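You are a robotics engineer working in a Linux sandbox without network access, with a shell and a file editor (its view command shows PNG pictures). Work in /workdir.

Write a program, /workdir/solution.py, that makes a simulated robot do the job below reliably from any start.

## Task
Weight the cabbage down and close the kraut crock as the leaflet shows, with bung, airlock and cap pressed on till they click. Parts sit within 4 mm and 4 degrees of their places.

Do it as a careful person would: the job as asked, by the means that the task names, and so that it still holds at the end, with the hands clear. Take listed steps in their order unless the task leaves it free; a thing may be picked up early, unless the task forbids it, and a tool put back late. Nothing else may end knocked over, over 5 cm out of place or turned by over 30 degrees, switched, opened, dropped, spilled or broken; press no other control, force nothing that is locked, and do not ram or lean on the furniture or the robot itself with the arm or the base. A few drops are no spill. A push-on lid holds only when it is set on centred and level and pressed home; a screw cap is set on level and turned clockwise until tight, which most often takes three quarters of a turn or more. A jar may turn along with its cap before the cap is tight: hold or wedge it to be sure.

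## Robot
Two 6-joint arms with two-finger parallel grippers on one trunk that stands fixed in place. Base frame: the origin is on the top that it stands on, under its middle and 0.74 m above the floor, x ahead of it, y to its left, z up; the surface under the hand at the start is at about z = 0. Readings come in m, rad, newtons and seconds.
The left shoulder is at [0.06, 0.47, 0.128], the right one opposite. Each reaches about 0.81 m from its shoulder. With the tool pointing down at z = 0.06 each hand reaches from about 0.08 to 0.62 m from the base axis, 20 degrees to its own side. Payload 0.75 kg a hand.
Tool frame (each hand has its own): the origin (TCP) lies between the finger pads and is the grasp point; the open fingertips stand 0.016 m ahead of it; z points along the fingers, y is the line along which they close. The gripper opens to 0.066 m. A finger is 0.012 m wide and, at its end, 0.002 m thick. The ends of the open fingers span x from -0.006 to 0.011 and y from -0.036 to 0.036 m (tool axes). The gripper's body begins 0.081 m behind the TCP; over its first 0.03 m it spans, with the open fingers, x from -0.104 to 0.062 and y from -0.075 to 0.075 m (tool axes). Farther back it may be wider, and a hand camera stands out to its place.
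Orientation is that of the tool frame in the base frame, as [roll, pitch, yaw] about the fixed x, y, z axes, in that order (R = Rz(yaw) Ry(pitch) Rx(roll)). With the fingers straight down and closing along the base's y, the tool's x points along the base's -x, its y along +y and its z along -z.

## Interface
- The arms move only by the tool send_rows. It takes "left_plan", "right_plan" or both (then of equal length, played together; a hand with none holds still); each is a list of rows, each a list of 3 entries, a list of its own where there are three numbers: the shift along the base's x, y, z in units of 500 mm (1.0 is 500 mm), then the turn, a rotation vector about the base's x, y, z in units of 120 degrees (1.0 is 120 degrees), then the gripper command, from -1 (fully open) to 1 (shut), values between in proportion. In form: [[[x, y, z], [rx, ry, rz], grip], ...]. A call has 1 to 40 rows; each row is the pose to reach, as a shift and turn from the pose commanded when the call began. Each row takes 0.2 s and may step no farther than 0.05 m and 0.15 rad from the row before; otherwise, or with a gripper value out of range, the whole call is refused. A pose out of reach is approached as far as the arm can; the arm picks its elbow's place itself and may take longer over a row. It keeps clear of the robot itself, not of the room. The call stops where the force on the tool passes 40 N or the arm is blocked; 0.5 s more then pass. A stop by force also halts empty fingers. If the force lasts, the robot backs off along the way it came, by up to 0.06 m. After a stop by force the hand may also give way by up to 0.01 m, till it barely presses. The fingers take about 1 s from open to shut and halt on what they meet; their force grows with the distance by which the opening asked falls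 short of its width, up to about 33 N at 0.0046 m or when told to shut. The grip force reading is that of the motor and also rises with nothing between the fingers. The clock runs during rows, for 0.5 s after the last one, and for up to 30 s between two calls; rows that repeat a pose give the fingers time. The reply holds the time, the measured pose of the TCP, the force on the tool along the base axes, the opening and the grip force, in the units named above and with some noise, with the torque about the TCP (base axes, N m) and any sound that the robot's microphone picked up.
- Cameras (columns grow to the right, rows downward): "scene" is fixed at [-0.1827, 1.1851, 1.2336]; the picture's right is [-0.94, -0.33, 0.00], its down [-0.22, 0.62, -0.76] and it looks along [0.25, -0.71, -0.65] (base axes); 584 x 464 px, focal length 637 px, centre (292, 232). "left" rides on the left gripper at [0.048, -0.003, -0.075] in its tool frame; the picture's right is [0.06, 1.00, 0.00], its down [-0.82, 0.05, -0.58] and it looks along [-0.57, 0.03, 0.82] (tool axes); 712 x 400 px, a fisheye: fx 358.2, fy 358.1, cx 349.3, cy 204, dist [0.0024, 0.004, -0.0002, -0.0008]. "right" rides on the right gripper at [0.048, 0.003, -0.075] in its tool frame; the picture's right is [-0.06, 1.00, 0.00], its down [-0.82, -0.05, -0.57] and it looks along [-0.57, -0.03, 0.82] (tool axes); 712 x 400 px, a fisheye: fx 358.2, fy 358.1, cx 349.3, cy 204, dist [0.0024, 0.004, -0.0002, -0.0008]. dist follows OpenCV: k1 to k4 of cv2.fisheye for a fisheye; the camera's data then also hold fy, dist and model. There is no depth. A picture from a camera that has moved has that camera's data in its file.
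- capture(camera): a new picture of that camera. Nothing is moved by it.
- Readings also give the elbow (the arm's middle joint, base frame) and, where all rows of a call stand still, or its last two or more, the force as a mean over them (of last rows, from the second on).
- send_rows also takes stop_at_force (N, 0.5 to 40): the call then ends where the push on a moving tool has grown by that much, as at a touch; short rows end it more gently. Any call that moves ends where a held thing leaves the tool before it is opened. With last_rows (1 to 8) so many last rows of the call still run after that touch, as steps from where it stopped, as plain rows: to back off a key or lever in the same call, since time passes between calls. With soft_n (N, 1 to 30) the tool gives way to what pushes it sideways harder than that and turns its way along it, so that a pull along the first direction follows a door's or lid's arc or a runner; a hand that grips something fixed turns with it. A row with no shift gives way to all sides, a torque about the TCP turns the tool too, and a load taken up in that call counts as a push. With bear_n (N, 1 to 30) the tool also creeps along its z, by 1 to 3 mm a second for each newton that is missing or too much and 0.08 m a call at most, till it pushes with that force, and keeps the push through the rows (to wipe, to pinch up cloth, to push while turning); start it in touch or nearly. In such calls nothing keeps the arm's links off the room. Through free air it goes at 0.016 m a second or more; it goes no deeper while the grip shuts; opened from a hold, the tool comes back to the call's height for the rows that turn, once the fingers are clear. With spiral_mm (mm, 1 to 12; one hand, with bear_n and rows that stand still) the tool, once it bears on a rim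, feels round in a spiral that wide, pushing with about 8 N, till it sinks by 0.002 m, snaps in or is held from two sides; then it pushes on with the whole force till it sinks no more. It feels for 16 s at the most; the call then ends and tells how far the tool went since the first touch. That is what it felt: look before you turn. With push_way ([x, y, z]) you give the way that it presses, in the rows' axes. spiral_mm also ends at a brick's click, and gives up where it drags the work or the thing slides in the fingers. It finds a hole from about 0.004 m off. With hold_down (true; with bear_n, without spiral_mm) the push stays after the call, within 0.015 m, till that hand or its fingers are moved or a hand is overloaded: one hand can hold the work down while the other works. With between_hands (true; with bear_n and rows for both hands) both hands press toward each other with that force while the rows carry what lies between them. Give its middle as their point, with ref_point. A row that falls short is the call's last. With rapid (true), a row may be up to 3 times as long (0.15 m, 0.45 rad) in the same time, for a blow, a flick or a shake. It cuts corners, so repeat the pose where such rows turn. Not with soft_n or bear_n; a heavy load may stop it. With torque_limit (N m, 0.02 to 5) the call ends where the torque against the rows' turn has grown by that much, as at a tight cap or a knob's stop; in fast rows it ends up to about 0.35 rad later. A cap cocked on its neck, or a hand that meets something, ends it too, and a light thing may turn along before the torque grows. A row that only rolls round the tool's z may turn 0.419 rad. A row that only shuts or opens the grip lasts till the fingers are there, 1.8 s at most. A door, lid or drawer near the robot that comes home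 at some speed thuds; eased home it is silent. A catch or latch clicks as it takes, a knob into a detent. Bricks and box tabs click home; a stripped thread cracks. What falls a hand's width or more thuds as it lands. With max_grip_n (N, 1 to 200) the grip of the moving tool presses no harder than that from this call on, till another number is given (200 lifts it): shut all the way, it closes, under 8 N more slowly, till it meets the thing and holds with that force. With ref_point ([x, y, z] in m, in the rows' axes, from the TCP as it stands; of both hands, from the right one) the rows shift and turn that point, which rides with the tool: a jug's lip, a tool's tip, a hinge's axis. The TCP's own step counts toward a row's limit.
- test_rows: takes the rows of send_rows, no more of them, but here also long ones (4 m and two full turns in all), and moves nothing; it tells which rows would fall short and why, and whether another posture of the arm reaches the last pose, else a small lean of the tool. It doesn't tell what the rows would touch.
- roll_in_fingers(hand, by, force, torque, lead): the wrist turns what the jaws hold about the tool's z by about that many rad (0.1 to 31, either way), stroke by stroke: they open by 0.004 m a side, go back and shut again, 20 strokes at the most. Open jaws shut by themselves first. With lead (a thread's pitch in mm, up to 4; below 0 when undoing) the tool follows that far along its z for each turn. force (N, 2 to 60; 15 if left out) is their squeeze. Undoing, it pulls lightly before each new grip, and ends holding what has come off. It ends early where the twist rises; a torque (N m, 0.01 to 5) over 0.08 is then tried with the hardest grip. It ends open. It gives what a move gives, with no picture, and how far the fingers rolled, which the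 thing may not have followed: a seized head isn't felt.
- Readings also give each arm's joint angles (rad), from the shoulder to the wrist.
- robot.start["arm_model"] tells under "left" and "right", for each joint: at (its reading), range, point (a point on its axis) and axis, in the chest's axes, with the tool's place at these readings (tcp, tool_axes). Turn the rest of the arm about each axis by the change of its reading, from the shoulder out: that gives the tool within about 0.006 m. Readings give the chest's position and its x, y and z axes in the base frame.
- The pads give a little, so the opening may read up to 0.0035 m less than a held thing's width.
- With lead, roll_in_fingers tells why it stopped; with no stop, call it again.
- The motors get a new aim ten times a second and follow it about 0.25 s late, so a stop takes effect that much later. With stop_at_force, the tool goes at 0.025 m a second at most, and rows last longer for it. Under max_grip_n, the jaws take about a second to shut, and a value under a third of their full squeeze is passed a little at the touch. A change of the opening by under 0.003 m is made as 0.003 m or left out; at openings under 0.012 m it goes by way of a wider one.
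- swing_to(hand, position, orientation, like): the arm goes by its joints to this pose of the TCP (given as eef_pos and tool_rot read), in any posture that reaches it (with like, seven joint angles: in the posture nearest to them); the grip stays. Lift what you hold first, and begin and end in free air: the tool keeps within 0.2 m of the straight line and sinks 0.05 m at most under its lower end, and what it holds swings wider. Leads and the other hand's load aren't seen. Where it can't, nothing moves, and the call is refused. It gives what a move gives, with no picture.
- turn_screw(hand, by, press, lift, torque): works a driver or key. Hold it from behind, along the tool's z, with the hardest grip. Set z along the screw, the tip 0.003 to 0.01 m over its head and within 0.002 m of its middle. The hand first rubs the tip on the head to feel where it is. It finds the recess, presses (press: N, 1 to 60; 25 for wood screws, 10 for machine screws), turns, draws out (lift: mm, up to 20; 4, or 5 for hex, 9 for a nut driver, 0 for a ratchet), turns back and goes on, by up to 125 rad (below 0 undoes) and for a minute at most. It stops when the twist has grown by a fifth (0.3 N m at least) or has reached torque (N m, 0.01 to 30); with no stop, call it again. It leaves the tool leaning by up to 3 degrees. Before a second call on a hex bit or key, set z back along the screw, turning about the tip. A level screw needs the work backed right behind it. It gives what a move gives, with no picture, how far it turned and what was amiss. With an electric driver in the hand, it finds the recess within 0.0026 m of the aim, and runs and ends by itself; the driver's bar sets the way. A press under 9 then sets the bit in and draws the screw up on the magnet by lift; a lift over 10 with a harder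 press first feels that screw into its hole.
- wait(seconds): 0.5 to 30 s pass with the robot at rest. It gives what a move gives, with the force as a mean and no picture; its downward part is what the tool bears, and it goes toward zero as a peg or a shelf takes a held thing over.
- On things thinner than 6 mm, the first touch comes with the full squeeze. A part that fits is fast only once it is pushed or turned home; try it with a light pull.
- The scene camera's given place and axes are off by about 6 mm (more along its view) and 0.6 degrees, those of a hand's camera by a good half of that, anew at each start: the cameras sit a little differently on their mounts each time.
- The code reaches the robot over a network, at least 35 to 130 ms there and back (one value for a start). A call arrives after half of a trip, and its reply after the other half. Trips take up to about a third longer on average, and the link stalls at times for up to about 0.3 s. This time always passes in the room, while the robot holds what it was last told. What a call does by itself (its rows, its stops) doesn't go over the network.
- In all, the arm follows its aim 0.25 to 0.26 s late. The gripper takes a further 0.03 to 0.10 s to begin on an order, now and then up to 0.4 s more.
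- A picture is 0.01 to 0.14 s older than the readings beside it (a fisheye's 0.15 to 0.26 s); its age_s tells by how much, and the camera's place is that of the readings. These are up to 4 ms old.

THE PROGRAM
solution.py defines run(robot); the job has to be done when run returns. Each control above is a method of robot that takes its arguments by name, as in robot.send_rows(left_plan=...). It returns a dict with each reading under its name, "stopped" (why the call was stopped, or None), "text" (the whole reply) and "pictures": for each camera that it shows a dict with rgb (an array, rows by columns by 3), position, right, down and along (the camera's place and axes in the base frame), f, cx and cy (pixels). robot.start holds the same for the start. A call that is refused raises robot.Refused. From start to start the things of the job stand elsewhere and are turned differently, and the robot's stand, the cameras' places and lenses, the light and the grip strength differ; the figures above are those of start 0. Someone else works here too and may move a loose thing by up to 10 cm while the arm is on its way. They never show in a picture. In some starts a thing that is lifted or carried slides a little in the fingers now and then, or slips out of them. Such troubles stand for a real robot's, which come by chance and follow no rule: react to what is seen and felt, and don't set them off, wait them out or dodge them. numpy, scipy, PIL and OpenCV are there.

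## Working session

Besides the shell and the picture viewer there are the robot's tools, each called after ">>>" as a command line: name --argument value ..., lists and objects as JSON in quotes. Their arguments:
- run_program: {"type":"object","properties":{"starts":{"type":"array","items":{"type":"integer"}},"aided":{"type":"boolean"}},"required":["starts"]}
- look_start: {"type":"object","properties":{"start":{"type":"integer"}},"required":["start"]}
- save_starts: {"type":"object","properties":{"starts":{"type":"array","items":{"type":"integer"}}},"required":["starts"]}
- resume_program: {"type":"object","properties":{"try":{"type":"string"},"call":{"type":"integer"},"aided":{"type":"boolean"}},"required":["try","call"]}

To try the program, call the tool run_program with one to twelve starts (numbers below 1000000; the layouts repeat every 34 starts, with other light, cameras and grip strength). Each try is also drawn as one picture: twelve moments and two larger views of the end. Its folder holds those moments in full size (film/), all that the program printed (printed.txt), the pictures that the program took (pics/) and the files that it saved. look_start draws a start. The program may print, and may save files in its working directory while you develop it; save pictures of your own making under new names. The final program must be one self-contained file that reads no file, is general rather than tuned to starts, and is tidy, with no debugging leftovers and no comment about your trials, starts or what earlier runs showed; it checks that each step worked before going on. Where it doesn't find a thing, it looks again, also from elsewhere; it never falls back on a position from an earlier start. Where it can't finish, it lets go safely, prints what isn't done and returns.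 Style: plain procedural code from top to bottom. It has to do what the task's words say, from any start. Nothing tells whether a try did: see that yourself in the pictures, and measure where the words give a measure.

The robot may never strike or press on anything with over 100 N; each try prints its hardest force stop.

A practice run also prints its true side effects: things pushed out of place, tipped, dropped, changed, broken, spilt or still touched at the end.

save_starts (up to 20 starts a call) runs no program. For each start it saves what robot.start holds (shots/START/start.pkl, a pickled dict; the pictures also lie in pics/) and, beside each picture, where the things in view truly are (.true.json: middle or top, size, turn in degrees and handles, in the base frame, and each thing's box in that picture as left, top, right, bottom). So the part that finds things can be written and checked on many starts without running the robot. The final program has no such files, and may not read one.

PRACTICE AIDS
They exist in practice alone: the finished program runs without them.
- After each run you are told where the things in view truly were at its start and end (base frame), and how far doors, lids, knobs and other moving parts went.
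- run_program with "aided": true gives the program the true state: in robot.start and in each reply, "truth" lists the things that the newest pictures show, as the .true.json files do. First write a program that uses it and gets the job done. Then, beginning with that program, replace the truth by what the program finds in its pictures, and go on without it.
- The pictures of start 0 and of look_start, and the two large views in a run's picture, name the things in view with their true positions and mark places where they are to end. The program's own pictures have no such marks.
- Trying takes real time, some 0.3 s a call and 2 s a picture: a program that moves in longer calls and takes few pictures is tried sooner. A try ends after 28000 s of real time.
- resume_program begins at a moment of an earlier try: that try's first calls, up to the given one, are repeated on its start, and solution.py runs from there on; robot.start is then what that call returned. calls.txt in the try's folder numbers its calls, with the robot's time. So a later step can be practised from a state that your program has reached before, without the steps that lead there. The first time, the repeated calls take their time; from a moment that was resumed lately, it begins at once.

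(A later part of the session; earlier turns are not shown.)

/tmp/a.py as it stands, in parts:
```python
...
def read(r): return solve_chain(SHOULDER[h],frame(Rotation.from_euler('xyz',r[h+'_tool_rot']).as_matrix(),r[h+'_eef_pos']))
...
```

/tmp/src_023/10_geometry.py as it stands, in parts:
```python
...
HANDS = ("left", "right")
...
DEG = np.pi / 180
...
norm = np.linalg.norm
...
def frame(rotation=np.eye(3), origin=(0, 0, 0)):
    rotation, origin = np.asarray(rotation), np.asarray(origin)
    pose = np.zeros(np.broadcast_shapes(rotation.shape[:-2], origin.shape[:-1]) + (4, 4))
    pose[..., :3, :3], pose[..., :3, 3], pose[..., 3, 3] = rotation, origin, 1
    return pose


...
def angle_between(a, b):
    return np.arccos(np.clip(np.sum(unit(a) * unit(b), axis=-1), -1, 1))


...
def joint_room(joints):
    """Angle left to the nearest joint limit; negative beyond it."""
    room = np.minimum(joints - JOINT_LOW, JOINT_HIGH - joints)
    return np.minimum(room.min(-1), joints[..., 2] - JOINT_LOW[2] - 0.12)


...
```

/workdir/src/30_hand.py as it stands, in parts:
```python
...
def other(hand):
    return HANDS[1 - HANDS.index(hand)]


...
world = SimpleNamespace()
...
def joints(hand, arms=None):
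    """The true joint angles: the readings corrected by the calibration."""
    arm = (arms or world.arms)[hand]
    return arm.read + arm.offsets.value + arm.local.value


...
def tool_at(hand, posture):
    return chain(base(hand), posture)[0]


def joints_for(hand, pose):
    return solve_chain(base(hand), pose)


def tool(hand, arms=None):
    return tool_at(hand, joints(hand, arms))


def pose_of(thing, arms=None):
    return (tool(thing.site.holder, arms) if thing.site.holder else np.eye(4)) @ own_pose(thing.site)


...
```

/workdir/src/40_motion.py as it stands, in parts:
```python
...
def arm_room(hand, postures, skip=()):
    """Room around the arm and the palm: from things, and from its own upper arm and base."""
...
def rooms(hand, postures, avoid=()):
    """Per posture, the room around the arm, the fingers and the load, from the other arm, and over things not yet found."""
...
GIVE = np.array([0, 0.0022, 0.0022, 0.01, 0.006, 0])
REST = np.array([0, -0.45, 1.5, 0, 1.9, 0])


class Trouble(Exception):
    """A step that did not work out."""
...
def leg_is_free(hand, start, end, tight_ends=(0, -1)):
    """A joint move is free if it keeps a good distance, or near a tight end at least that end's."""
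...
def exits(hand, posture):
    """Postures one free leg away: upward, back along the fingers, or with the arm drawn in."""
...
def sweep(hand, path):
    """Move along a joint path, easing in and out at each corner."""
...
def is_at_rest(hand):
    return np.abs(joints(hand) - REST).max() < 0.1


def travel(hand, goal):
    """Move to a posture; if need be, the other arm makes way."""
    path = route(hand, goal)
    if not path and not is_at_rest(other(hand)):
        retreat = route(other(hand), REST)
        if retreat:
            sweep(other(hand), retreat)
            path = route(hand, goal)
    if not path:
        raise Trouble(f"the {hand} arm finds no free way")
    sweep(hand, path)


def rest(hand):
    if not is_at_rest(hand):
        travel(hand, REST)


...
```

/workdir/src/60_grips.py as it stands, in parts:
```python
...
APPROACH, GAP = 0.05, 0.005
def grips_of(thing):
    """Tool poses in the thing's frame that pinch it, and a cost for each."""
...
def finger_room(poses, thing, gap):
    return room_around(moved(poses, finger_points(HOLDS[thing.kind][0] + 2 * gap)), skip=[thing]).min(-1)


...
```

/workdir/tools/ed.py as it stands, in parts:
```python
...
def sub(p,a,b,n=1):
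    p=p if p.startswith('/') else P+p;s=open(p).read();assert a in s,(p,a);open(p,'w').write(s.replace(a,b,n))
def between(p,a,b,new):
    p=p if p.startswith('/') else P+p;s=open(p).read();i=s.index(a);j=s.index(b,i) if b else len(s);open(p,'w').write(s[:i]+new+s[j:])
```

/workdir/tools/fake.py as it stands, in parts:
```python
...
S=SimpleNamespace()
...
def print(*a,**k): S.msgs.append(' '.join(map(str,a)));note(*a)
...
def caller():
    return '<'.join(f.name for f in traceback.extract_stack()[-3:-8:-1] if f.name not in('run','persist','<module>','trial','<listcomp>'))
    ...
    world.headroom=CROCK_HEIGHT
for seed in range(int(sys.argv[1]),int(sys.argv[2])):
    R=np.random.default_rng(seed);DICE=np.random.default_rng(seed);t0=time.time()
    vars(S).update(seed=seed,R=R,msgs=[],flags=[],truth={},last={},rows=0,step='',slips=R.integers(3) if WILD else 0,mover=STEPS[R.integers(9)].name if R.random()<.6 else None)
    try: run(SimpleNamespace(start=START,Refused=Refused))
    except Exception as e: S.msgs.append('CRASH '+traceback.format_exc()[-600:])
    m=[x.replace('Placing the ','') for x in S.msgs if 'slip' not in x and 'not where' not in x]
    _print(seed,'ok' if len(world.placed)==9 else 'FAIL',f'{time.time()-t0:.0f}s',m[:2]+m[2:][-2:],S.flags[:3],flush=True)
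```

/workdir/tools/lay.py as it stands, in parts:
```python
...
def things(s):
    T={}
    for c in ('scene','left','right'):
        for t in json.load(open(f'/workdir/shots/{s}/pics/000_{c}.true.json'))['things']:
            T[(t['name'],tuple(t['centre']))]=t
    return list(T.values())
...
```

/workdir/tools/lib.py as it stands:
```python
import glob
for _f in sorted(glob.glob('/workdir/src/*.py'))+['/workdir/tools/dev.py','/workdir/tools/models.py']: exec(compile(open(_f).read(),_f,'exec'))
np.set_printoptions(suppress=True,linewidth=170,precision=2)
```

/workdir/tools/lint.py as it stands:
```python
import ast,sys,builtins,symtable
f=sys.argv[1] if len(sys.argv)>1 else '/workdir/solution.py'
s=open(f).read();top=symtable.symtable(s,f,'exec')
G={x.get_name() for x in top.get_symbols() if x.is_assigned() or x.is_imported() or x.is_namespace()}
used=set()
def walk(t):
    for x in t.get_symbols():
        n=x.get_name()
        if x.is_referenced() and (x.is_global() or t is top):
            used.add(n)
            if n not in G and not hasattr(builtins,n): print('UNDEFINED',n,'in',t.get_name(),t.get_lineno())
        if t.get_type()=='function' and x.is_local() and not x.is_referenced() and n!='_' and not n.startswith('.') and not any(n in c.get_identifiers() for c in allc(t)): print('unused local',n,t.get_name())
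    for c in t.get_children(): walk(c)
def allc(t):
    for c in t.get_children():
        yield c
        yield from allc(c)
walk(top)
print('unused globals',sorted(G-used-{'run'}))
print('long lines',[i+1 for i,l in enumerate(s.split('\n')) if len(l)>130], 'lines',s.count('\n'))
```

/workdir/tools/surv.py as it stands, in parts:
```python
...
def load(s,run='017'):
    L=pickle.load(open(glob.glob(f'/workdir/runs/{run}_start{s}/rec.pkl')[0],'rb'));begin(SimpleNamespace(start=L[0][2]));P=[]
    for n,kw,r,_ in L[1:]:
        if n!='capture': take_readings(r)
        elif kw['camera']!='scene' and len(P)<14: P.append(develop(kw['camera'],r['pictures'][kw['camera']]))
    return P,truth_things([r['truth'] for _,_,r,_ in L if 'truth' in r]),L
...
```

```bash
cd /workdir; export OMP_NUM_THREADS=1 OPENBLAS_NUM_THREADS=1; sed 's/^    m=\[x.replace/    exec(open("\/tmp\/post.py").read())\n    m=[x.replace/' tools/fake.py > /tmp/fake2.py
cat > /tmp/post.py <<'E'
for n,t in world.things.items(): _print(n,(pose_of(t)[:3,3]*1e3).round(), round(np.arctan2(*pose_of(t)[1::-1,0])/DEG))
t=world.things['weight 2']
g,c=grips_of(t)
for h in HANDS:
    poses=pose_of(t)@g
    q=joints_for(h,poses)
    for k in range(len(g)):
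        if h=='left':
            _print(h,k,round(angle_between(poses[k,:3,2],-Z)/DEG),round(float(joint_room(q[k])),2),round(float(joint_room(joints_for(h,poses[k]@frame(origin=-APPROACH*Z)))),2),(arm_room(h,q[k][None],skip=[t])*1e3).round(),(finger_room(poses[k][None],t,.0005)*1e3).round(),q[k].round(2))
E
python /tmp/fake2.py 130 131 1 2>&1 | cut -c1-200 | head -150
```

```text
left arm's base [ 60. 470.   0.] 0
right arm's base [  60. -470.    0.] 0
trunk [0. 0. 0.] 0
crock [329. 107.   0.] 172
follower [329. 107.  70.] -60
weight 1 [329. 107.  77.] -60
weight 2 [499. 512.   0.] 21
gasket [415. 273.  16.] -80
lid [ 165. -154.    0.] -102
float [ 365. -136.    0.] 149
bung [ 297. -260.    0.] 14
airlock [ 415. -103.   18.] -111
cap [308. -32.   0.] -35
block [463.  43.   0.] -69
rest [415. 273.   0.] -80
leaflet [638.  93.   0.] -95
cabbage 1 [300. 665.   0.] -70
cabbage 2 [500. 645.   0.] 50
salt box [ 300. -450.    0.] -98
tamper [ 480. -420.    0.] -90
left 0 68 -0.09 -0.05 [5.] [19.] [ 0.02  0.33  2.48  2.69  0.86 -2.98]
left 1 23 0.14 0.27 [10.] [-2.] [ 0.13  0.24  2.    0.19  0.54 -0.39]
left 2 15 0.33 0.46 [4.] [-5.] [ 0.15  0.29  1.89  0.1   0.73 -0.3 ]
left 3 8 0.51 0.64 [-4.] [-9.] [ 0.16  0.36  1.77  0.04  0.91 -0.24]
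left 4 0 0.69 0.78 [-13.] [-11.] [ 0.17  0.43  1.64  0.    1.09 -0.21]
left 5 8 0.63 0.67 [-23.] [-11.] [ 0.19  0.52  1.51 -0.02  1.27 -0.19]
left 6 15 0.54 0.49 [-31.] [-11.] [ 0.2   0.61  1.37 -0.04  1.44 -0.17]
left 7 23 0.44 0.3 [-35.] [-12.] [ 0.21  0.71  1.22 -0.06  1.62 -0.17]
left 8 30 0.3 0.08 [-37.] [-12.] [ 0.21  0.82  1.06 -0.08  1.8  -0.16]
left 9 38 0.12 -0.26 [-42.] [-13.] [ 0.22  0.94  0.89 -0.1   1.98 -0.17]
left 10 45 -0.08 -0.38 [-47.] [-13.] [ 0.23  1.07  0.68 -0.13  2.18 -0.19]
left 11 53 -0.35 -0.46 [-50.] [-12.] [ 0.23  1.29  0.33 -0.18  2.45 -0.23]
left 12 60 -0.51 -0.54 [-56.] [-12.] [ 0.23  1.39  0.2  -0.24  2.61 -0.29]
left 13 68 -0.59 -0.62 [-63.] [-13.] [ 0.24  1.43  0.2  -0.3   2.69 -0.33]
left 14 68 -0.6 -0.63 [-63.] [-12.] [ 0.24  1.42  0.2  -0.31  2.7   2.8 ]
left 15 23 -0.08 -0.07 [-34.] [-12.] [ 0.2   0.68  1.26 -0.06  1.61  2.98]
left 16 15 -0.07 -0.07 [-27.] [-11.] [ 0.19  0.58  1.4  -0.04  1.43  2.97]
left 17 8 -0.05 -0.05 [-18.] [-11.] [ 0.18  0.5   1.54 -0.02  1.25  2.95]
left 18 0 -0.03 -0.03 [-8.] [-11.] [0.17 0.41 1.67 0.   1.08 2.93]
left 19 8 0.0 0.0 [0.] [-8.] [0.16 0.34 1.8  0.04 0.89 2.9 ]
left 20 15 0.06 0.05 [8.] [-5.] [0.14 0.28 1.92 0.1  0.71 2.84]
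left 21 23 0.13 0.14 [14.] [-1.] [0.12 0.23 2.03 0.2  0.53 2.74]
left 22 30 -0.05 0.07 [18.] [2.] [0.11 0.2  2.14 0.42 0.35 2.51]
left 23 38 -0.19 -0.1 [21.] [6.] [0.09 0.18 2.23 1.02 0.21 1.9 ]
left 24 45 -0.16 -0.15 [16.] [11.] [0.07 0.19 2.32 2.02 0.24 0.89]
left 25 53 0.03 -0.01 [-5.] [15.] [0.05 0.22 2.39 2.47 0.43 0.43]
left 26 60 -0.03 0.1 [-25.] [19.] [0.03 0.28 2.45 2.63 0.65 0.24]
left 27 68 -0.1 -0.01 [-44.] [20.] [0.01 0.36 2.48 2.7  0.88 0.15]
left 28 68 -0.09 -0.05 [5.] [20.] [ 0.01  0.33  2.48  2.69  0.86 -2.98]
left 29 60 -0.01 0.12 [19.] [17.] [ 0.03  0.25  2.44  2.61  0.62 -2.87]
left 30 53 0.0 -0.03 [28.] [14.] [ 0.05  0.2   2.38  2.43  0.4  -2.67]
left 31 45 -0.17 -0.15 [24.] [11.] [ 0.07  0.18  2.3   1.92  0.23 -2.15]
left 32 38 -0.18 -0.08 [22.] [6.] [ 0.09  0.18  2.21  0.92  0.22 -1.14]
left 33 30 -0.03 0.09 [18.] [3.] [ 0.11  0.2   2.11  0.39  0.37 -0.59]
left 34 23 0.15 0.27 [12.] [-0.] [ 0.13  0.24  2.    0.19  0.55 -0.39]
left 35 15 0.33 0.46 [5.] [-4.] [ 0.15  0.29  1.89  0.09  0.73 -0.3 ]
left 36 8 0.51 0.65 [-3.] [-8.] [ 0.16  0.35  1.76  0.04  0.91 -0.24]
left 37 0 0.69 0.79 [-12.] [-11.] [ 0.17  0.43  1.64  0.    1.09 -0.21]
left 38 8 0.63 0.67 [-22.] [-11.] [ 0.19  0.52  1.5  -0.02  1.27 -0.19]
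left 39 15 0.54 0.49 [-29.] [-11.] [ 0.2   0.61  1.36 -0.04  1.45 -0.17]
left 40 23 0.44 0.29 [-33.] [-12.] [ 0.21  0.71  1.21 -0.06  1.63 -0.17]
left 41 30 0.29 0.07 [-36.] [-13.] [ 0.21  0.82  1.05 -0.08  1.81 -0.16]
left 42 38 0.11 -0.29 [-40.] [-13.] [ 0.22  0.94  0.87 -0.1   1.99 -0.17]
left 43 45 -0.1 -0.38 [-46.] [-13.] [ 0.23  1.08  0.66 -0.13  2.2  -0.19]
left 44 53 -0.42 -0.46 [-49.] [-12.] [ 0.23  1.35  0.2  -0.2   2.52 -0.25]
left 45 60 -0.51 -0.55 [-57.] [-12.] [ 0.23  1.39  0.2  -0.24  2.61 -0.29]
left 46 68 -0.59 -0.63 [-63.] [-13.] [ 0.24  1.43  0.2  -0.3   2.69 -0.33]
left 47 68 -0.6 -0.63 [-63.] [-13.] [ 0.24  1.42  0.2  -0.31  2.7   2.8 ]
left 48 60 -0.52 -0.55 [-56.] [-12.] [ 0.23  1.38  0.2  -0.25  2.62  2.85]
left 49 53 -0.32 -0.47 [-49.] [-12.] [ 0.23  1.23  0.41 -0.17  2.42  2.91]
left 50 45 -0.07 -0.39 [-42.] [-13.] [ 0.22  1.04  0.72 -0.13  2.17  2.96]
left 51 38 -0.07 -0.19 [-37.] [-13.] [ 0.22  0.91  0.92 -0.1   1.98  2.97]
left 52 30 -0.08 -0.06 [-34.] [-12.] [ 0.21  0.79  1.09 -0.08  1.79  2.98]
left 53 23 -0.08 -0.07 [-32.] [-12.] [ 0.2   0.68  1.25 -0.06  1.61  2.98]
left 54 15 -0.07 -0.06 [-26.] [-11.] [ 0.19  0.58  1.4  -0.04  1.44  2.97]
left 55 8 -0.05 -0.05 [-17.] [-11.] [ 0.18  0.49  1.54 -0.02  1.26  2.95]
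left 56 0 -0.03 -0.03 [-7.] [-11.] [0.17 0.41 1.67 0.   1.08 2.93]
left 57 8 0.0 0.0 [2.] [-7.] [0.16 0.34 1.8  0.04 0.9  2.9 ]
left 58 15 0.06 0.05 [9.] [-4.] [0.14 0.28 1.92 0.1  0.72 2.84]
left 59 23 0.13 0.14 [15.] [0.] [0.12 0.23 2.03 0.2  0.53 2.74]
left 60 30 -0.05 0.07 [20.] [3.] [0.11 0.19 2.14 0.41 0.35 2.52]
left 61 38 -0.19 -0.09 [23.] [7.] [0.09 0.18 2.24 1.   0.21 1.91]
left 62 45 -0.16 -0.15 [17.] [13.] [0.07 0.18 2.32 2.01 0.24 0.9 ]
left 63 53 0.02 -0.01 [-3.] [16.] [0.05 0.21 2.4  2.46 0.42 0.43]
left 64 60 -0.02 0.1 [-24.] [20.] [0.03 0.27 2.45 2.62 0.65 0.25]
left 65 68 -0.1 -0.01 [-43.] [21.] [0.01 0.35 2.49 2.7  0.89 0.15]
130 FAIL 15s ['weight 2: no way to grip the weight 2 is free.', 'weight 2: no way to grip the weight 2 is free.', 'weight 2: no way to grip the weight 2 is free.', "Stopped: the weight 2 can't be plac
```

```bash
cd /workdir; export OMP_NUM_THREADS=1 OPENBLAS_NUM_THREADS=1; (python tools/fake.py 154 155 1 v > /tmp/fk/154.txt 2>&1; python tools/fake.py 137 138 1 v > /tmp/fk/137.txt 2>&1) & (python tools/fake.py 239 240 1 v > /tmp/fk/239.txt 2>&1; python tools/fake.py 198 199 1 v > /tmp/fk/198.txt 2>&1); wait; for s in 154 137 239 198; do echo "--- $s"; grep -B4 -A1 "no free way" /tmp/fk/$s.txt | cut -c1-170 | head -34; done
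```

```text
--- 154
        goal room right [ -4.28   5.38  41.8  788.89  60.39]
gripped airlock 0.04 30 [-0.  0.  0.  0.  0.  0.]
        goal room right [  4.99  33.19  45.   398.41 155.  ]
        goal room right [ 64.76  15.39   5.   386.74 155.  ]
Placing the airlock: the right arm finds no free way.
Placing the airlock: the right arm finds no free way.
Placing the airlock: the right arm finds no free way.
Placing the airlock: the right arm finds no free way.
      opened 0.04 0.04 0
--
gripped cap 0.04 30 [ 0. -0.  0. -0.  0. -0.]
aligned [ 0.  0. 15. -0.  0. -0.]
      opened 0.05 0.05 0
seated? cap 2 [0. 0. 0.] 0.0
154 ok 84s ['airlock: the right arm finds no free way.', 'airlock: the right arm finds no free way.', 'airlock: the right arm finds no free way.', 'airlock: the right arm
--- 137
   right lean 7.5 7.5 [-0.57 -0.51  2.71  0.07  0.82 -0.52] [1.3  0.41 0.93 0.   1.69 0.  ]
        goal room right [-11.4   18.54  36.35 781.92  71.83]
gripped float 0.02 30 [0. 0. 0. 0. 0. 0.]
        goal room right [ 32.81  27.26   5.   453.64 155.  ]
Placing the float: the right arm finds no free way.
Placing the float: the right arm finds no free way.
      opened 0.03 0.03 0
--
gripped cap 0.04 30 [ 0.  0. -0.  0.  0. -0.]
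aligned [ 0. -0. 15.  0. -0.  0.]
      opened 0.05 0.05 0
seated? cap 2 [0. 0. 0.] 0.0
137 ok 68s ['float: the right arm finds no free way.', 'float: the right arm finds no free way.'] ['float:sweep<travel<approach<attempt[-11, 19, 36, 782]']
--- 239
== weight 2 3.44 None
   left lean 15.0 15.0 [-0.26  0.71  1.15 -0.23  1.11 -2.16] [-1.12  0.49  1.28 -0.23  1.23 -2.07]
gripped weight 2 0.01 30 [ 0. -0. -0. -0. -0.  0.]
        goal room left [182.76  39.96  16.44   6.96 137.4 ]
Placing the weight 2: the left arm finds no free way.
Placing the weight 2: the left arm finds no free way.
Placing the weight 2: the left arm finds no free way.
      opened 0.02 0.02 0
--
gripped cap 0.04 30 [-0. -0. -0. -0.  0. -0.]
aligned [ 0. -0. 15. -0. -0.  0.]
      opened 0.05 0.05 0
seated? cap 2 [0. 0. 0.] 0.0
239 ok 89s ['weight 2: the left arm finds no free way.', 'weight 2: the left arm finds no free way.', 'weight 2: the left arm finds no free way.'] []
--- 198
== cap 4.98 None
   left lean 15.0 15.0 [-1.28  0.87  0.93  0.25  1.45  1.17] [-1.14  0.12  1.41  0.2   1.44  2.25]
gripped cap 0.04 30 [ 0. -0. -0.  0.  0.  0.]
        goal room left [ 54.73  26.9   23.29   1.5  155.  ]
Placing the cap: the left arm finds no free way.
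      opened 0.05 0.05 0
--
gripped cap 0.04 30 [ 0.  0.  0.  0.  0. -0.]
aligned [ 0.  0. 15. -0. -0.  0.]
      opened 0.05 0.05 0
seated? cap 2 [0. 0. 0.] 0.0
198 ok 66s ['cap: the left arm finds no free way.'] []
```

```bash
cd /workdir; export OMP_NUM_THREADS=1 OPENBLAS_NUM_THREADS=1; python - <<'E'
s=open('tools/fake.py').read()
s=s.replace("for seed in range(int(sys.argv[1])","""_route=route
def route(hand,goal):
    p=_route(hand,goal)
    if p is None and V:
        q=joints(hand);_print('   ROUTE FAIL',caller(),hand,'from',q.round(2),(rooms(hand,q[None])[0]*1e3).round(),(tool(hand)[:3,3]*1e3).round(),len(exits(hand,q)),'to',goal.round(2),(rooms(hand,goal[None])[0]*1e3).round(),(tool_at(hand,goal)[:3,3]*1e3).round(),len(exits(hand,goal)),'other',joints(other(hand)).round(2))
        S.fails=getattr(S,'fails',0)+1
        keep=world.robot;world.robot=None;pickle.dump((vars(world),hand,goal),open(f'/tmp/fk/fail_{S.seed}_{S.fails}.pkl','wb'));world.robot=keep
    return p
for seed in range(int(sys.argv[1])""")
open('tools/fake.py','w').write(s)
E
(python tools/fake.py 154 155 1 v > /tmp/fk/154.txt 2>&1; python tools/fake.py 137 138 1 v > /tmp/fk/137.txt 2>&1;python tools/fake.py 213 214 1 v > /tmp/fk/213.txt 2>&1) & (python tools/fake.py 239 240 1 v > /tmp/fk/239.txt 2>&1; python tools/fake.py 198 199 1 v > /tmp/fk/198.txt 2>&1;python tools/fake.py 205 206 1 v > /tmp/fk/205.txt 2>&1); wait; for s in 154 137 239 198 213 205; do echo "--- $s"; grep -E "no free way.$|ROUTE" /tmp/fk/$s.txt | cut -c1-330 | head -9; done
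```

```text
--- 154
   ROUTE FAIL go_to_any<climb<insert<attempt right from [-0.66 -0.4   2.58 -0.    0.98 -1.01] [ -4.   4.  20. 399.  30.] [ 201. -579.   57.] 0 to [-0.66 -0.58  2.25 -0.    1.48 -1.01] [ 30.  55.  46. 395. 155.] [ 201. -579.  182.] 16 other [-0.9   0.38  1.96 -2.11  1.12 -0.65]
   ROUTE FAIL go_to_any<climb<insert<attempt right from [-0.66 -0.4   2.58 -0.    0.98 -1.01] [ -4.   4.  20. 399.  30.] [ 201. -579.   57.] 0 to [-0.66 -0.73  2.33 -0.    1.55 -1.  ] [ 55.  31.  20. 391. 155.] [ 170. -554.  182.] 12 other [-0.9   0.38  1.96 -2.11  1.12 -0.65]
   ROUTE FAIL go_to_any<climb<insert<attempt right from [-0.66 -0.4   2.58 -0.    0.98 -1.01] [ -4.   4.  20. 399.  30.] [ 201. -579.   57.] 0 to [-0.66 -0.43  2.15 -0.    1.44 -1.01] [  5.  33.  45. 398. 155.] [ 233. -604.  182.] 9 other [-0.9   0.38  1.96 -2.11  1.12 -0.65]
   ROUTE FAIL go_to_any<climb<insert<attempt right from [-0.66 -0.4   2.58 -0.    0.98 -1.01] [ -4.   4.  20. 399.  30.] [ 201. -579.   57.] 0 to [-0.66 -0.88  2.4  -0.    1.65 -1.  ] [ 65.  15.   5. 387. 155.] [ 139. -529.  182.] 15 other [-0.9   0.38  1.96 -2.11  1.12 -0.65]
   ROUTE FAIL travel<insert<attempt right from [-0.66 -0.4   2.58 -0.    0.98 -1.01] [ -4.   4.  20. 399.  30.] [ 201. -579.   57.] 0 to [0.55 0.   2.33 1.78 1.38 0.8 ] [ 13.  42.  17.  43. 100.] [ 246. -129.  221.] 22 other [-0.9   0.38  1.96 -2.11  1.12 -0.65]
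   ROUTE FAIL travel<insert<attempt right from [-0.66 -0.4   2.58 -0.    0.98 -1.01] [ -4.   4.  20. 796.  30.] [ 201. -579.   57.] 0 to [0.55 0.   2.33 1.78 1.38 0.8 ] [ 13.  42.  17. 505. 100.] [ 246. -129.  221.] 22 other [-0.   -0.45  1.5   0.    1.9   0.  ]
Placing the airlock: the right arm finds no free way.
   ROUTE FAIL travel<set_down<put_aside<free_hands right from [-0.66 -0.43  2.56 -0.    1.04 -1.01] [ -4.   9.  20. 792.  42.] [ 201. -579.   69.] 0 to [ 0.02 -0.17  2.37  0.01  0.95 -2.09] [ 56.  40.  30. 778.  30.] [ 309. -463.   57.] 24 other [-0.   -0.45  1.5   0.    1.9   0.  ]
Placing the airlock: the right arm finds no free way.
--- 137
   ROUTE FAIL travel<insert<attempt left from [-0.85  0.39  1.26  0.    1.5  -2.19] [196. 137. 103. 144. 153.] [361. 128. 169.] 23 to [-1.22  0.31  1.39  0.    1.45 -0.96] [144.  21.  23.  -6. 152.] [203.  62. 168.] 4 other [0.67 0.13 2.24 1.71 1.33 0.84]
   ROUTE FAIL travel<insert<attempt right from [0.93 0.03 1.7  0.13 1.43 1.53] [185.  85.  33. 152. 155.] [ 251. -165.  181.] 25 to [1.26 0.38 1.23 0.1  1.45 2.31] [113.  48.  17.  -4. 149.] [184.  -6. 175.] 6 other [-0.77  0.11  2.46 -2.1   1.21 -0.92]
   ROUTE FAIL go_to_any<climb<insert<attempt right from [-0.57 -0.59  2.64  0.06  0.98 -0.51] [ -6.  13.  25. 481.  30.] [ 210. -555.   70.] 0 to [-0.56 -0.71  2.27  0.05  1.46 -0.47] [ 53.  67.  45. 476. 155.] [ 210. -555.  195.] 15 other [-0.86 -0.22  2.38 -1.99  0.92 -0.83]
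   ROUTE FAIL go_to_any<climb<insert<attempt right from [-0.57 -0.59  2.64  0.06  0.98 -0.51] [ -6.  13.  25. 481.  30.] [ 210. -555.   70.] 0 to [-0.58 -0.87  2.34  0.05  1.55 -0.48] [ 57.  41.  30. 466. 155.] [ 175. -535.  195.] 12 other [-0.86 -0.22  2.38 -1.99  0.92 -0.83]
   ROUTE FAIL go_to_any<climb<insert<attempt right from [-0.57 -0.59  2.64  0.06  0.98 -0.51] [ -6.  13.  25. 481.  30.] [ 210. -555.   70.] 0 to [-0.55 -0.57  2.19  0.05  1.4  -0.46] [ 33.  67.  45. 483. 155.] [ 245. -574.  195.] 18 other [-0.86 -0.22  2.38 -1.99  0.92 -0.83]
   ROUTE FAIL go_to_any<climb<insert<attempt right from [-0.57 -0.59  2.64  0.06  0.98 -0.51] [ -6.  13.  25. 481.  30.] [ 210. -555.   70.] 0 to [-0.62 -1.02  2.39  0.05  1.66 -0.51] [ 33.  27.   5. 454. 155.] [ 140. -516.  195.] 13 other [-0.86 -0.22  2.38 -1.99  0.92 -0.83]
   ROUTE FAIL travel<insert<attempt right from [-0.57 -0.59  2.64  0.06  0.98 -0.51] [ -6.  13.  25. 481.  30.] [ 210. -555.   70.] 0 to [1.3  0.46 0.72 0.   1.84 0.  ] [133.  39.  17.  37. 246.] [183.  -1. 286.] 14 other [-0.86 -0.22  2.38 -1.99  0.92 -0.83]
   ROUTE FAIL travel<insert<attempt right from [-0.57 -0.59  2.64  0.06  0.98 -0.51] [ -6.  13.  25. 794.  30.] [ 210. -555.   70.] 0 to [1.3  0.46 0.72 0.   1.84 0.  ] [133.  39.  17. 284. 246.] [183.  -1. 286.] 14 other [ 0.   -0.45  1.5   0.    1.9   0.  ]
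Placing the float: the right arm finds no free way.
--- 239
   ROUTE FAIL go_to_any<climb<insert<attempt left from [-0.26  0.68  1.11 -0.23  1.19 -2.18] [ 39.  48.  23. 399.  31.] [598. 294.  66.] 0 to [-0.26  0.67  0.72 -0.21  1.58 -2.27] [ 40.  57.  10. 400. 155.] [598. 294. 190.] 18 other [ 1.7  -0.01  2.23 -1.52  0.86 -1.18]
   ROUTE FAIL go_to_any<climb<insert<attempt left from [-0.26  0.68  1.11 -0.23  1.19 -2.18] [ 39.  48.  23. 399.  31.] [598. 294.  66.] 0 to [-0.26  0.46  1.06 -0.21  1.44 -2.23] [ 73.  74.  32. 407. 155.] [560. 306. 190.] 22 other [ 1.7  -0.01  2.23 -1.52  0.86 -1.18]
   ROUTE FAIL go_to_any<climb<insert<attempt left from [-0.26  0.68  1.11 -0.23  1.19 -2.18] [ 39.  48.  23. 399.  31.] [598. 294.  66.] 0 to [-0.25  0.31  1.31 -0.22  1.36 -2.21] [107.  90.  58. 414. 155.] [522. 318. 190.] 23 other [ 1.7  -0.01  2.23 -1.52  0.86 -1.18]
   ROUTE FAIL travel<insert<attempt left from [-0.26  0.68  1.11 -0.23  1.19 -2.18] [ 39.  48.  23. 399.  31.] [598. 294.  66.] 0 to [-1.12  0.46  1.12 -0.22  1.41 -2.11] [183.  40.  16.   7. 137.] [264. -13. 172.] 1 other [ 1.7  -0.01  2.23 -1.52  0.86 -1.18]
   ROUTE FAIL travel<insert<attempt left from [-0.26  0.68  1.11 -0.23  1.19 -2.18] [ 39.  48.  23. 741.  31.] [598. 294.  66.] 0 to [-1.12  0.46  1.12 -0.22  1.41 -2.11] [183.  40.  16. 371. 137.] [264. -13. 172.] 21 other [ 0.   -0.45  1.5  -0.    1.9  -0.  ]
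Placing the weight 2: the left arm finds no free way.
   ROUTE FAIL travel<set_down<put_aside<free_hands left from [-0.26  0.67  1.09 -0.22  1.22 -2.19] [ 39.  48.  22. 740.  43.] [598. 294.  78.] 0 to [-0.48  0.07  2.09  0.09  1.23  0.29] [119.  50.  31. 683.  31.] [323. 357.  66.] 27 other [ 0.   -0.45  1.5  -0.    1.9  -0.  ]
Placing the weight 2: the left arm finds no free way.
   ROUTE FAIL travel<set_down<put_aside<free_hands left from [-0.26  0.66  1.06 -0.22  1.25 -2.2 ] [ 39.  48.  17. 738.  55.] [598. 294.  90.] 0 to [-0.45  0.07  2.08  0.02  1.24  0.09] [119.  50.  31. 692.  31.] [322. 354.  66.] 27 other [ 0.   -0.45  1.5  -0.    1.9  -0.  ]
--- 198
   ROUTE FAIL travel<insert<attempt left from [ 0.18 -0.16  1.88  0.07  1.31  2.65] [110. 101.  62. 363. 155.] [383. 546. 190.] 26 to [-0.94  0.32  1.33 -0.12  1.44 -1.98] [204.  40.  16.  11. 137.] [311.  87. 173.] 0 other [ 1.49  0.19  1.94 -1.58  0.65 -1.09]
   ROUTE FAIL travel<insert<attempt left from [-0.59 -0.02  1.8   0.    1.37 -2.07] [174. 108.  73. 145. 153.] [348. 282. 169.] 26 to [-1.03  0.04  1.72 -0.    1.38 -1.55] [183.  21.  23.  -1. 152.] [249. 160. 168.] 4 other [0.71 0.44 1.62 1.55 1.17 1.36]
   ROUTE FAIL travel<insert<attempt left from [-1.41 -0.14  1.92 -0.    1.37  1.41] [ 71.  98.  24.  83. 155.] [108. 168. 173.] 22 to [-1.    0.05  1.71 -0.    1.39  1.88] [150.  24.  23.  -3. 154.] [259. 165. 172.] 4 other [0.69 0.54 1.54 1.57 1.33 0.94]
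   ROUTE FAIL travel<insert<attempt right from [ 1.01 -0.07  1.87  0.39  1.38 -1.72] [115. 138.  87. 262. 155.] [ 164. -154.  183.] 26 to [ 1.17  0.7   0.75  0.04  1.3  -0.12] [ 84.  47.  17.  -9. 149.] [280. 101. 176.] 13 other [-0.27  0.32  2.09 -1.46  1.64 -0.78]
   ROUTE FAIL go_to_any<climb<insert<attempt left from [-1.24  0.81  0.88  0.1   1.07 -0.27] [44. 51. 30. 32. 30.] [ 280. -118.   70.] 3 to [-1.24  0.6   0.84  0.09  1.32 -0.24] [ 98. 102.  96. -19. 155.] [266. -80. 195.] 15 other [0.67 0.82 0.73 1.44 1.66 1.82]
   ROUTE FAIL go_to_any<climb<insert<attempt left from [-1.24  0.81  0.88  0.1   1.07 -0.27] [44. 51. 30. 32. 30.] [ 280. -118.   70.] 3 to [-1.25  0.42  1.15  0.1   1.2  -0.26] [ 56.  67.  63. -14. 155.] [252. -43. 195.] 21 other [0.67 0.82 0.73 1.44 1.66 1.82]
   ROUTE FAIL travel<insert<attempt left from [-1.24  0.81  0.88  0.1   1.07 -0.27] [44. 51. 30. 32. 30.] [ 280. -118.   70.] 3 to [-0.98  0.01  1.41 -0.13  1.35  0.34] [218.  38.  17.  34. 247.] [280. 101. 286.] 21 other [0.67 0.82 0.73 1.44 1.66 1.82]
   ROUTE FAIL go_to_any<climb<insert<attempt left from [-1.28  0.84  0.88  0.24  1.52  1.19] [19. 16. 30. 31. 30.] [262. -32.  48.] 0 to [-1.28  0.62  0.87  0.25  1.75  1.24] [ 55.  27.  23.   1. 155.] [247.   5. 173.] 0 other [0.65 0.47 1.39 1.56 1.38 1.65]
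   ROUTE FAIL go_to_any<climb<insert<attempt left from [-1.28  0.84  0.88  0.24  1.52  1.19] [19. 16. 30. 31. 30.] [262. -32.  48.] 0 to [-1.29  0.44  1.16  0.24  1.64  1.21] [ 30.  25.  23.   9. 155.] [232.  42. 173.] 0 other [0.65 0.47 1.39 1.56 1.38 1.65]
--- 213
   ROUTE FAIL go_to_any<climb<insert<attempt left from [-0.19  0.52  1.4   0.26  1.53  0.64] [ 40.  16.   4. 464.  31.] [488. 435.  65.] 0 to [-0.2   0.44  1.1   0.27  1.89  0.73] [ 57.  73.  43. 465. 155.] [488. 435. 189.] 18 other [ 1.75 -0.35  2.3  -1.22  0.9  -1.21]
   ROUTE FAIL go_to_any<climb<insert<attempt left from [-0.19  0.52  1.4   0.26  1.53  0.64] [ 40.  16.   4. 464.  31.] [488. 435.  65.] 0 to [-0.21  0.29  1.34  0.26  1.81  0.7 ] [ 75.  81.  57. 468. 155.] [448. 438. 189.] 20 other [ 1.75 -0.35  2.3  -1.22  0.9  -1.21]
   ROUTE FAIL go_to_any<climb<insert<attempt left from [-0.19  0.52  1.4   0.26  1.53  0.64] [ 40.  16.   4. 464.  31.] [488. 435.  65.] 0 to [-0.19  0.63  0.78  0.29  2.01  0.78] [ 50.  71.  40. 463. 155.] [527. 432. 189.] 14 other [ 1.75 -0.35  2.3  -1.22  0.9  -1.21]
   ROUTE FAIL go_to_any<climb<insert<attempt left from [-0.19  0.52  1.4   0.26  1.53  0.64] [ 40.  16.   4. 464.  31.] [488. 435.  65.] 0 to [-0.22  0.15  1.53  0.26  1.76  0.67] [ 97. 100.  66. 472. 155.] [408. 441. 189.] 21 other [ 1.75 -0.35  2.3  -1.22  0.9  -1.21]
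   ROUTE FAIL travel<insert<attempt left from [-0.19  0.52  1.4   0.26  1.53  0.64] [ 40.  16.   4. 464.  31.] [488. 435.  65.] 0 to [-1.13  0.25  1.48 -0.33  1.21 -2.09] [152.  40.  16.  73. 137.] [208.  16. 171.] 22 other [ 1.75 -0.35  2.3  -1.22  0.9  -1.21]
   ROUTE FAIL travel<insert<attempt left from [-0.19  0.52  1.4   0.26  1.53  0.64] [ 40.  16.   4. 754.  31.] [488. 435.  65.] 0 to [-1.13  0.25  1.48 -0.33  1.21 -2.09] [152.  40.  16. 378. 137.] [208.  16. 171.] 24 other [-0.   -0.45  1.5   0.    1.9   0.  ]
Placing the weight 2: the left arm finds no free way.
   ROUTE FAIL travel<insert<attempt left from [-0.8   0.22  1.46  0.01  1.46 -2.11] [192. 137.  96. 168. 153.] [358. 167. 169.] 25 to [-1.21  0.28  1.39  0.01  1.47 -1.47] [160.  21.  23.   3. 152.] [219.  59. 168.] 2 other [0.63 0.01 2.32 1.76 1.11 0.8 ]
   ROUTE FAIL travel<insert<attempt right from [ 1.   -0.28  2.07  0.09  1.46  0.67] [120. 165.  83. 245. 155.] [ 175. -252.  181.] 21 to [1.14 0.42 1.21 0.11 1.44 2.2 ] [113.  48.  17.  -3. 149.] [235. -11. 175.] 7 other [-0.64  0.17  2.33 -1.91  1.3  -0.57]
--- 205
   ROUTE FAIL travel<insert<attempt left from [-1.47 -0.36  2.08  0.02  1.67  0.16] [102.  92.  48. 143. 155.] [ 89. 280. 190.] 16 to [-1.11  0.52  1.04 -0.24  1.45 -2.12] [182.  40.  16.   5. 137.] [264. -13. 172.] 0 other [ 1.67 -0.04  2.1  -1.23  0.85 -1.21]
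   ROUTE FAIL travel<insert<attempt right from [ 0.88 -0.12  1.87  0.13  1.4   1.58] [147. 165.  66. 193. 155.] [ 246. -215.  181.] 26 to [1.19 0.45 1.12 0.1  1.5  2.21] [113.  48.  17.  -8. 149.] [234.  -5. 175.] 7 other [-0.8  -0.03  2.44 -2.1   0.97 -0.93]
   ROUTE FAIL travel<set_down<attempt right from [ 0.36  0.45  1.92 -0.87  1.51  2.48] [ 16.   3.  18. 738.  30.] [ 398. -511.   55.] 1 to [ 1.26  0.26  2.27 -0.92  1.38  2.58] [ 38.  39.  30. 562.  30.] [ 279. -302.   55.] 23 other [-0.   -0.45  1.5   0.    1.9   0.  ]
Placing the airlock: the right arm finds no free way.
   ROUTE FAIL travel<set_down<put_aside<free_hands right from [ 0.36  0.42  1.92 -0.87  1.53  2.46] [ 23.   3.  18. 737.  42.] [ 398. -511.   67.] 1 to [ 0.55  0.38  2.05 -1.57  0.86  2.28] [ 38.  39.  30. 692.  30.] [ 518. -373.   55.] 29 other [-0.   -0.45  1.5   0.    1.9   0.  ]
Placing the airlock: the right arm finds no free way.
```

```bash
cd /workdir; export OMP_NUM_THREADS=1 OPENBLAS_NUM_THREADS=1; cp -r src old/src_028; cat tools/ed.py; cat tools/lib.py; ls /tmp/fk/fail_* | wc -l; grep -n "leg_is_free\|exits(\|route(" src/*.py
```

```text
P='/workdir/src/'
def sub(p,a,b,n=1):
    p=p if p.startswith('/') else P+p;s=open(p).read();assert a in s,(p,a);open(p,'w').write(s.replace(a,b,n))
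def between(p,a,b,new):
    p=p if p.startswith('/') else P+p;s=open(p).read();i=s.index(a);j=s.index(b,i) if b else len(s);open(p,'w').write(s[:i]+new+s[j:])
import glob
for _f in sorted(glob.glob('/workdir/src/*.py'))+['/workdir/tools/dev.py','/workdir/tools/models.py']: exec(compile(open(_f).read(),_f,'exec'))
np.set_printoptions(suppress=True,linewidth=170,precision=2)
50
src/40_motion.py:160:def leg_is_free(hand, start, end, tight_ends=(0, -1)):
src/40_motion.py:169:def exits(hand, posture):
src/40_motion.py:177:    return [q for q in found if joint_room(q) > -0.05 and leg_is_free(hand, posture, q, tight_ends=(0,))]
src/40_motion.py:180:def route(hand, goal):
src/40_motion.py:186:    if leg_is_free(hand, head[0], goal):
src/40_motion.py:189:        firsts, lasts = [head[-1]] + exits(hand, head[-1]), [tail[0]] + exits(hand, tail[0])
src/40_motion.py:192:            if leg_is_free(hand, a, b):
src/40_motion.py:216:    path = route(hand, goal)
src/40_motion.py:218:        retreat = route(other(hand), REST)
src/40_motion.py:221:            path = route(hand, goal)
src/45_cameras.py:42:        path = route(hand, posture)
```

```bash
cd /workdir; export OMP_NUM_THREADS=1 OPENBLAS_NUM_THREADS=1; python - <<'E'
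exec(open('tools/ed.py').read())
between('40_motion.py','def leg_is_free','def exits','''def leg_is_free(hand, start, end, berth, tight_ends=(0, -1)):
    """A joint move is free if it keeps this berth, or near a tight end at least that end's."""
    count = int(np.abs((end - start) * (0.6, 0.6, 0.5, 0.25, 0.25, 0.12)).sum() / 0.012) + 3
    postures = np.linspace(start, end, count)
    room, tips = rooms(hand, postures), tool_at(hand, postures)[:, :3, 3]
    needed = [room[k] - 0.003 + 6 * berth * norm(tips - tips[k], axis=1)[:, None] for k in tight_ends]
    return bool(np.all(room > np.minimum(np.min(needed, 0), berth)))


''')
sub('40_motion.py','def exits(hand, posture):','def exits(hand, posture, berth):')
sub('40_motion.py','leg_is_free(hand, posture, q, tight_ends=(0,))','leg_is_free(hand, posture, q, berth, tight_ends=(0,))')
sub('40_motion.py','def route(hand, goal):','def route(hand, goal, berth=WIDE):')
sub('40_motion.py','leg_is_free(hand, head[0], goal)','leg_is_free(hand, head[0], goal, berth)')
sub('40_motion.py','[head[-1]] + exits(hand, head[-1]), [tail[0]] + exits(hand, tail[0])','[head[-1]] + exits(hand, head[-1], berth), [tail[0]] + exits(hand, tail[0], berth)')
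sub('40_motion.py','leg_is_free(hand, a, b)','leg_is_free(hand, a, b, berth)')
sub('40_motion.py','REST = np.array([0, -0.45, 1.5, 0, 1.9, 0])\n','REST = np.array([0, -0.45, 1.5, 0, 1.9, 0])\nWIDE, NARROW = 0.025, 0.01\n')
between('40_motion.py','def travel','def rest','''def travel(hand, goal):
    """Move to a posture; if need be, the other arm makes way, and at last a narrow berth will do."""
    path = route(hand, goal)
    if not path and not is_at_rest(other(hand)):
        retreat = route(other(hand), REST) or route(other(hand), REST, NARROW)
        if retreat:
            sweep(other(hand), retreat)
            path = route(hand, goal)
    path = path or route(hand, goal, NARROW)
    if not path:
        raise Trouble(f"the {hand} arm finds no free way")
    sweep(hand, path)


''')
sub('/workdir/tools/fake.py','def route(hand,goal):\n    p=_route(hand,goal)\n    if p is None and V:','def route(hand,goal,berth=WIDE):\n    p=_route(hand,goal,berth)\n    if berth!=WIDE: S.narrow+=1\n    if p is None and V and berth!=WIDE:')
sub('/workdir/tools/fake.py','len(exits(hand,q))','len(exits(hand,q,berth))')
sub('/workdir/tools/fake.py','len(exits(hand,goal))','len(exits(hand,goal,berth))')
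sub('/workdir/tools/fake.py','msgs=[],','msgs=[],narrow=0,')
sub('/workdir/tools/fake.py',"f'{time.time()-t0:.0f}s',","f'{time.time()-t0:.0f}s',S.narrow,")
E
cat > /tmp/t1.py <<'E'
exec(open('/workdir/tools/lib.py').read())
import time
note=lambda *a:None
for f in sorted(glob.glob('/tmp/fk/fail_*.pkl')):
    w,hand,goal=pickle.load(open(f,'rb'));vars(world).clear();vars(world).update(w)
    if rooms(hand,goal[None])[0][3]<.005: continue
    r=[]
    for b in (.01,.006):
        t=time.time();p=route(hand,goal,b);r.append((len(p) if p else None,round(time.time()-t,1)))
    print(f[8:],(rooms(hand,joints(hand)[None])[0]*1e3).round(),r)
E
python /tmp/t1.py
```

```text
fail_137_3.pkl [ -6.  13.  25. 481.  30.] [(2, 0.0), (2, 0.0)]
fail_137_4.pkl [ -6.  13.  25. 481.  30.] [(3, 0.4), (3, 0.4)]
fail_137_5.pkl [ -6.  13.  25. 481.  30.] [(3, 0.6), (3, 0.5)]
fail_137_6.pkl [ -6.  13.  25. 481.  30.] [(4, 0.4), (4, 0.5)]
fail_137_7.pkl [ -6.  13.  25. 481.  30.] [(3, 0.7), (3, 0.9)]
fail_137_8.pkl [ -6.  13.  25. 794.  30.] [(3, 0.8), (3, 0.9)]
fail_137_9.pkl [ -6.  13.  25. 790.  42.] [(3, 1.6), (3, 1.8)]
fail_154_1.pkl [ -4.   4.  20. 399.  30.] [(3, 0.5), (2, 0.0)]
fail_154_2.pkl [ -4.   4.  20. 399.  30.] [(3, 0.5), (3, 0.5)]
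fail_154_3.pkl [ -4.   4.  20. 399.  30.] [(3, 0.6), (3, 0.5)]
fail_154_4.pkl [ -4.   4.  20. 399.  30.] [(3, 0.6), (4, 0.6)]
fail_154_5.pkl [ -4.   4.  20. 399.  30.] [(3, 2.4), (4, 1.7)]
fail_154_6.pkl [ -4.   4.  20. 796.  30.] [(3, 2.5), (4, 1.8)]
fail_154_7.pkl [ -4.   9.  20. 792.  42.] [(4, 2.0), (4, 2.1)]
fail_154_8.pkl [ -4.  12.  20. 787.  54.] [(3, 1.9), (4, 1.3)]
fail_154_9.pkl [ -3.  18.  17. 783.  66.] [(3, 1.0), (3, 1.0)]
fail_198_1.pkl [110. 101.  62. 363. 155.] [(3, 0.8), (2, 0.0)]
fail_198_10.pkl [19. 16. 30. 31. 30.] [(5, 3.2), (5, 3.5)]
fail_198_11.pkl [ 19.  16.  30. 295.  30.] [(4, 0.6), (4, 0.5)]
fail_198_7.pkl [44. 51. 30. 32. 30.] [(None, 6.1), (None, 5.1)]
fail_198_9.pkl [19. 16. 30. 31. 30.] [(4, 0.5), (4, 0.5)]
fail_205_1.pkl [102.  92.  48. 143. 155.] [(3, 0.4), (3, 0.5)]
fail_205_3.pkl [ 16.   3.  18. 738.  30.] [(3, 0.7), (3, 0.6)]
fail_205_4.pkl [ 23.   3.  18. 737.  42.] [(4, 1.4), (4, 1.5)]
fail_213_1.pkl [ 40.  16.   4. 464.  31.] [(3, 0.5), (3, 0.5)]
fail_213_2.pkl [ 40.  16.   4. 464.  31.] [(3, 0.5), (3, 0.5)]
fail_213_3.pkl [ 40.  16.   4. 464.  31.] [(3, 0.5), (3, 0.5)]
fail_213_4.pkl [ 40.  16.   4. 464.  31.] [(3, 0.4), (3, 0.4)]
fail_213_5.pkl [ 40.  16.   4. 464.  31.] [(4, 1.1), (3, 0.7)]
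fail_213_6.pkl [ 40.  16.   4. 754.  31.] [(4, 1.1), (3, 0.7)]
fail_239_1.pkl [ 39.  48.  23. 399.  31.] [(3, 0.4), (2, 0.0)]
fail_239_2.pkl [ 39.  48.  23. 399.  31.] [(2, 0.0), (2, 0.0)]
fail_239_3.pkl [ 39.  48.  23. 399.  31.] [(2, 0.0), (2, 0.0)]
fail_239_4.pkl [ 39.  48.  23. 399.  31.] [(3, 0.7), (3, 0.5)]
fail_239_5.pkl [ 39.  48.  23. 741.  31.] [(4, 1.3), (3, 1.0)]
fail_239_6.pkl [ 39.  48.  22. 740.  43.] [(2, 0.0), (2, 0.0)]
fail_239_7.pkl [ 39.  48.  17. 738.  55.] [(2, 0.0), (2, 0.0)]
```

```bash
cd /workdir; export OMP_NUM_THREADS=1 OPENBLAS_NUM_THREADS=1; (for s in 154 137 213; do python tools/fake.py $s $((s+1)) 1; done) > /tmp/fk/c.txt 2>&1 & (for s in 239 198 205 134; do python tools/fake.py $s $((s+1)) 1; done) > /tmp/fk/d.txt 2>&1; wait; cat /tmp/fk/c.txt /tmp/fk/d.txt | cut -c1-250; cat tools/clean.py; python tools/clean.py && python tools/lint.py | grep -v "unused local"; awk 'length>130' solution.py; grep -n "note(\|compare(\|truth" solution.py; wc -l solution.py; cp solution.py old/clean_029.py
```

```text
154 ok 62s 1 [] ['airlock:sweep<travel<approach<attempt[-4, 5, 42, 679]']
137 ok 57s 1 [] ['float:sweep<travel<approach<attempt[-11, 19, 36, 782]']
213 ok 46s 1 [] []
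239 ok 70s 1 [] []
198 ok 59s 1 [] []
205 ok 147s 1 [] []
134 ok 65s 1 [] []
"""build the clean solution: strip note()/compare() lines"""
import glob,re,sys
out=[]
for f in sorted(glob.glob('/workdir/src/*.py')):
    for l in open(f):
        if re.match(r'\s*(note\(|compare\(|world\.trials = )',l): continue
        out.append(l)
open(sys.argv[1] if len(sys.argv)>1 else '/workdir/solution.py','w').write(''.join(out))
unused globals []
long lines [] lines 1832
1832 solution.py
```

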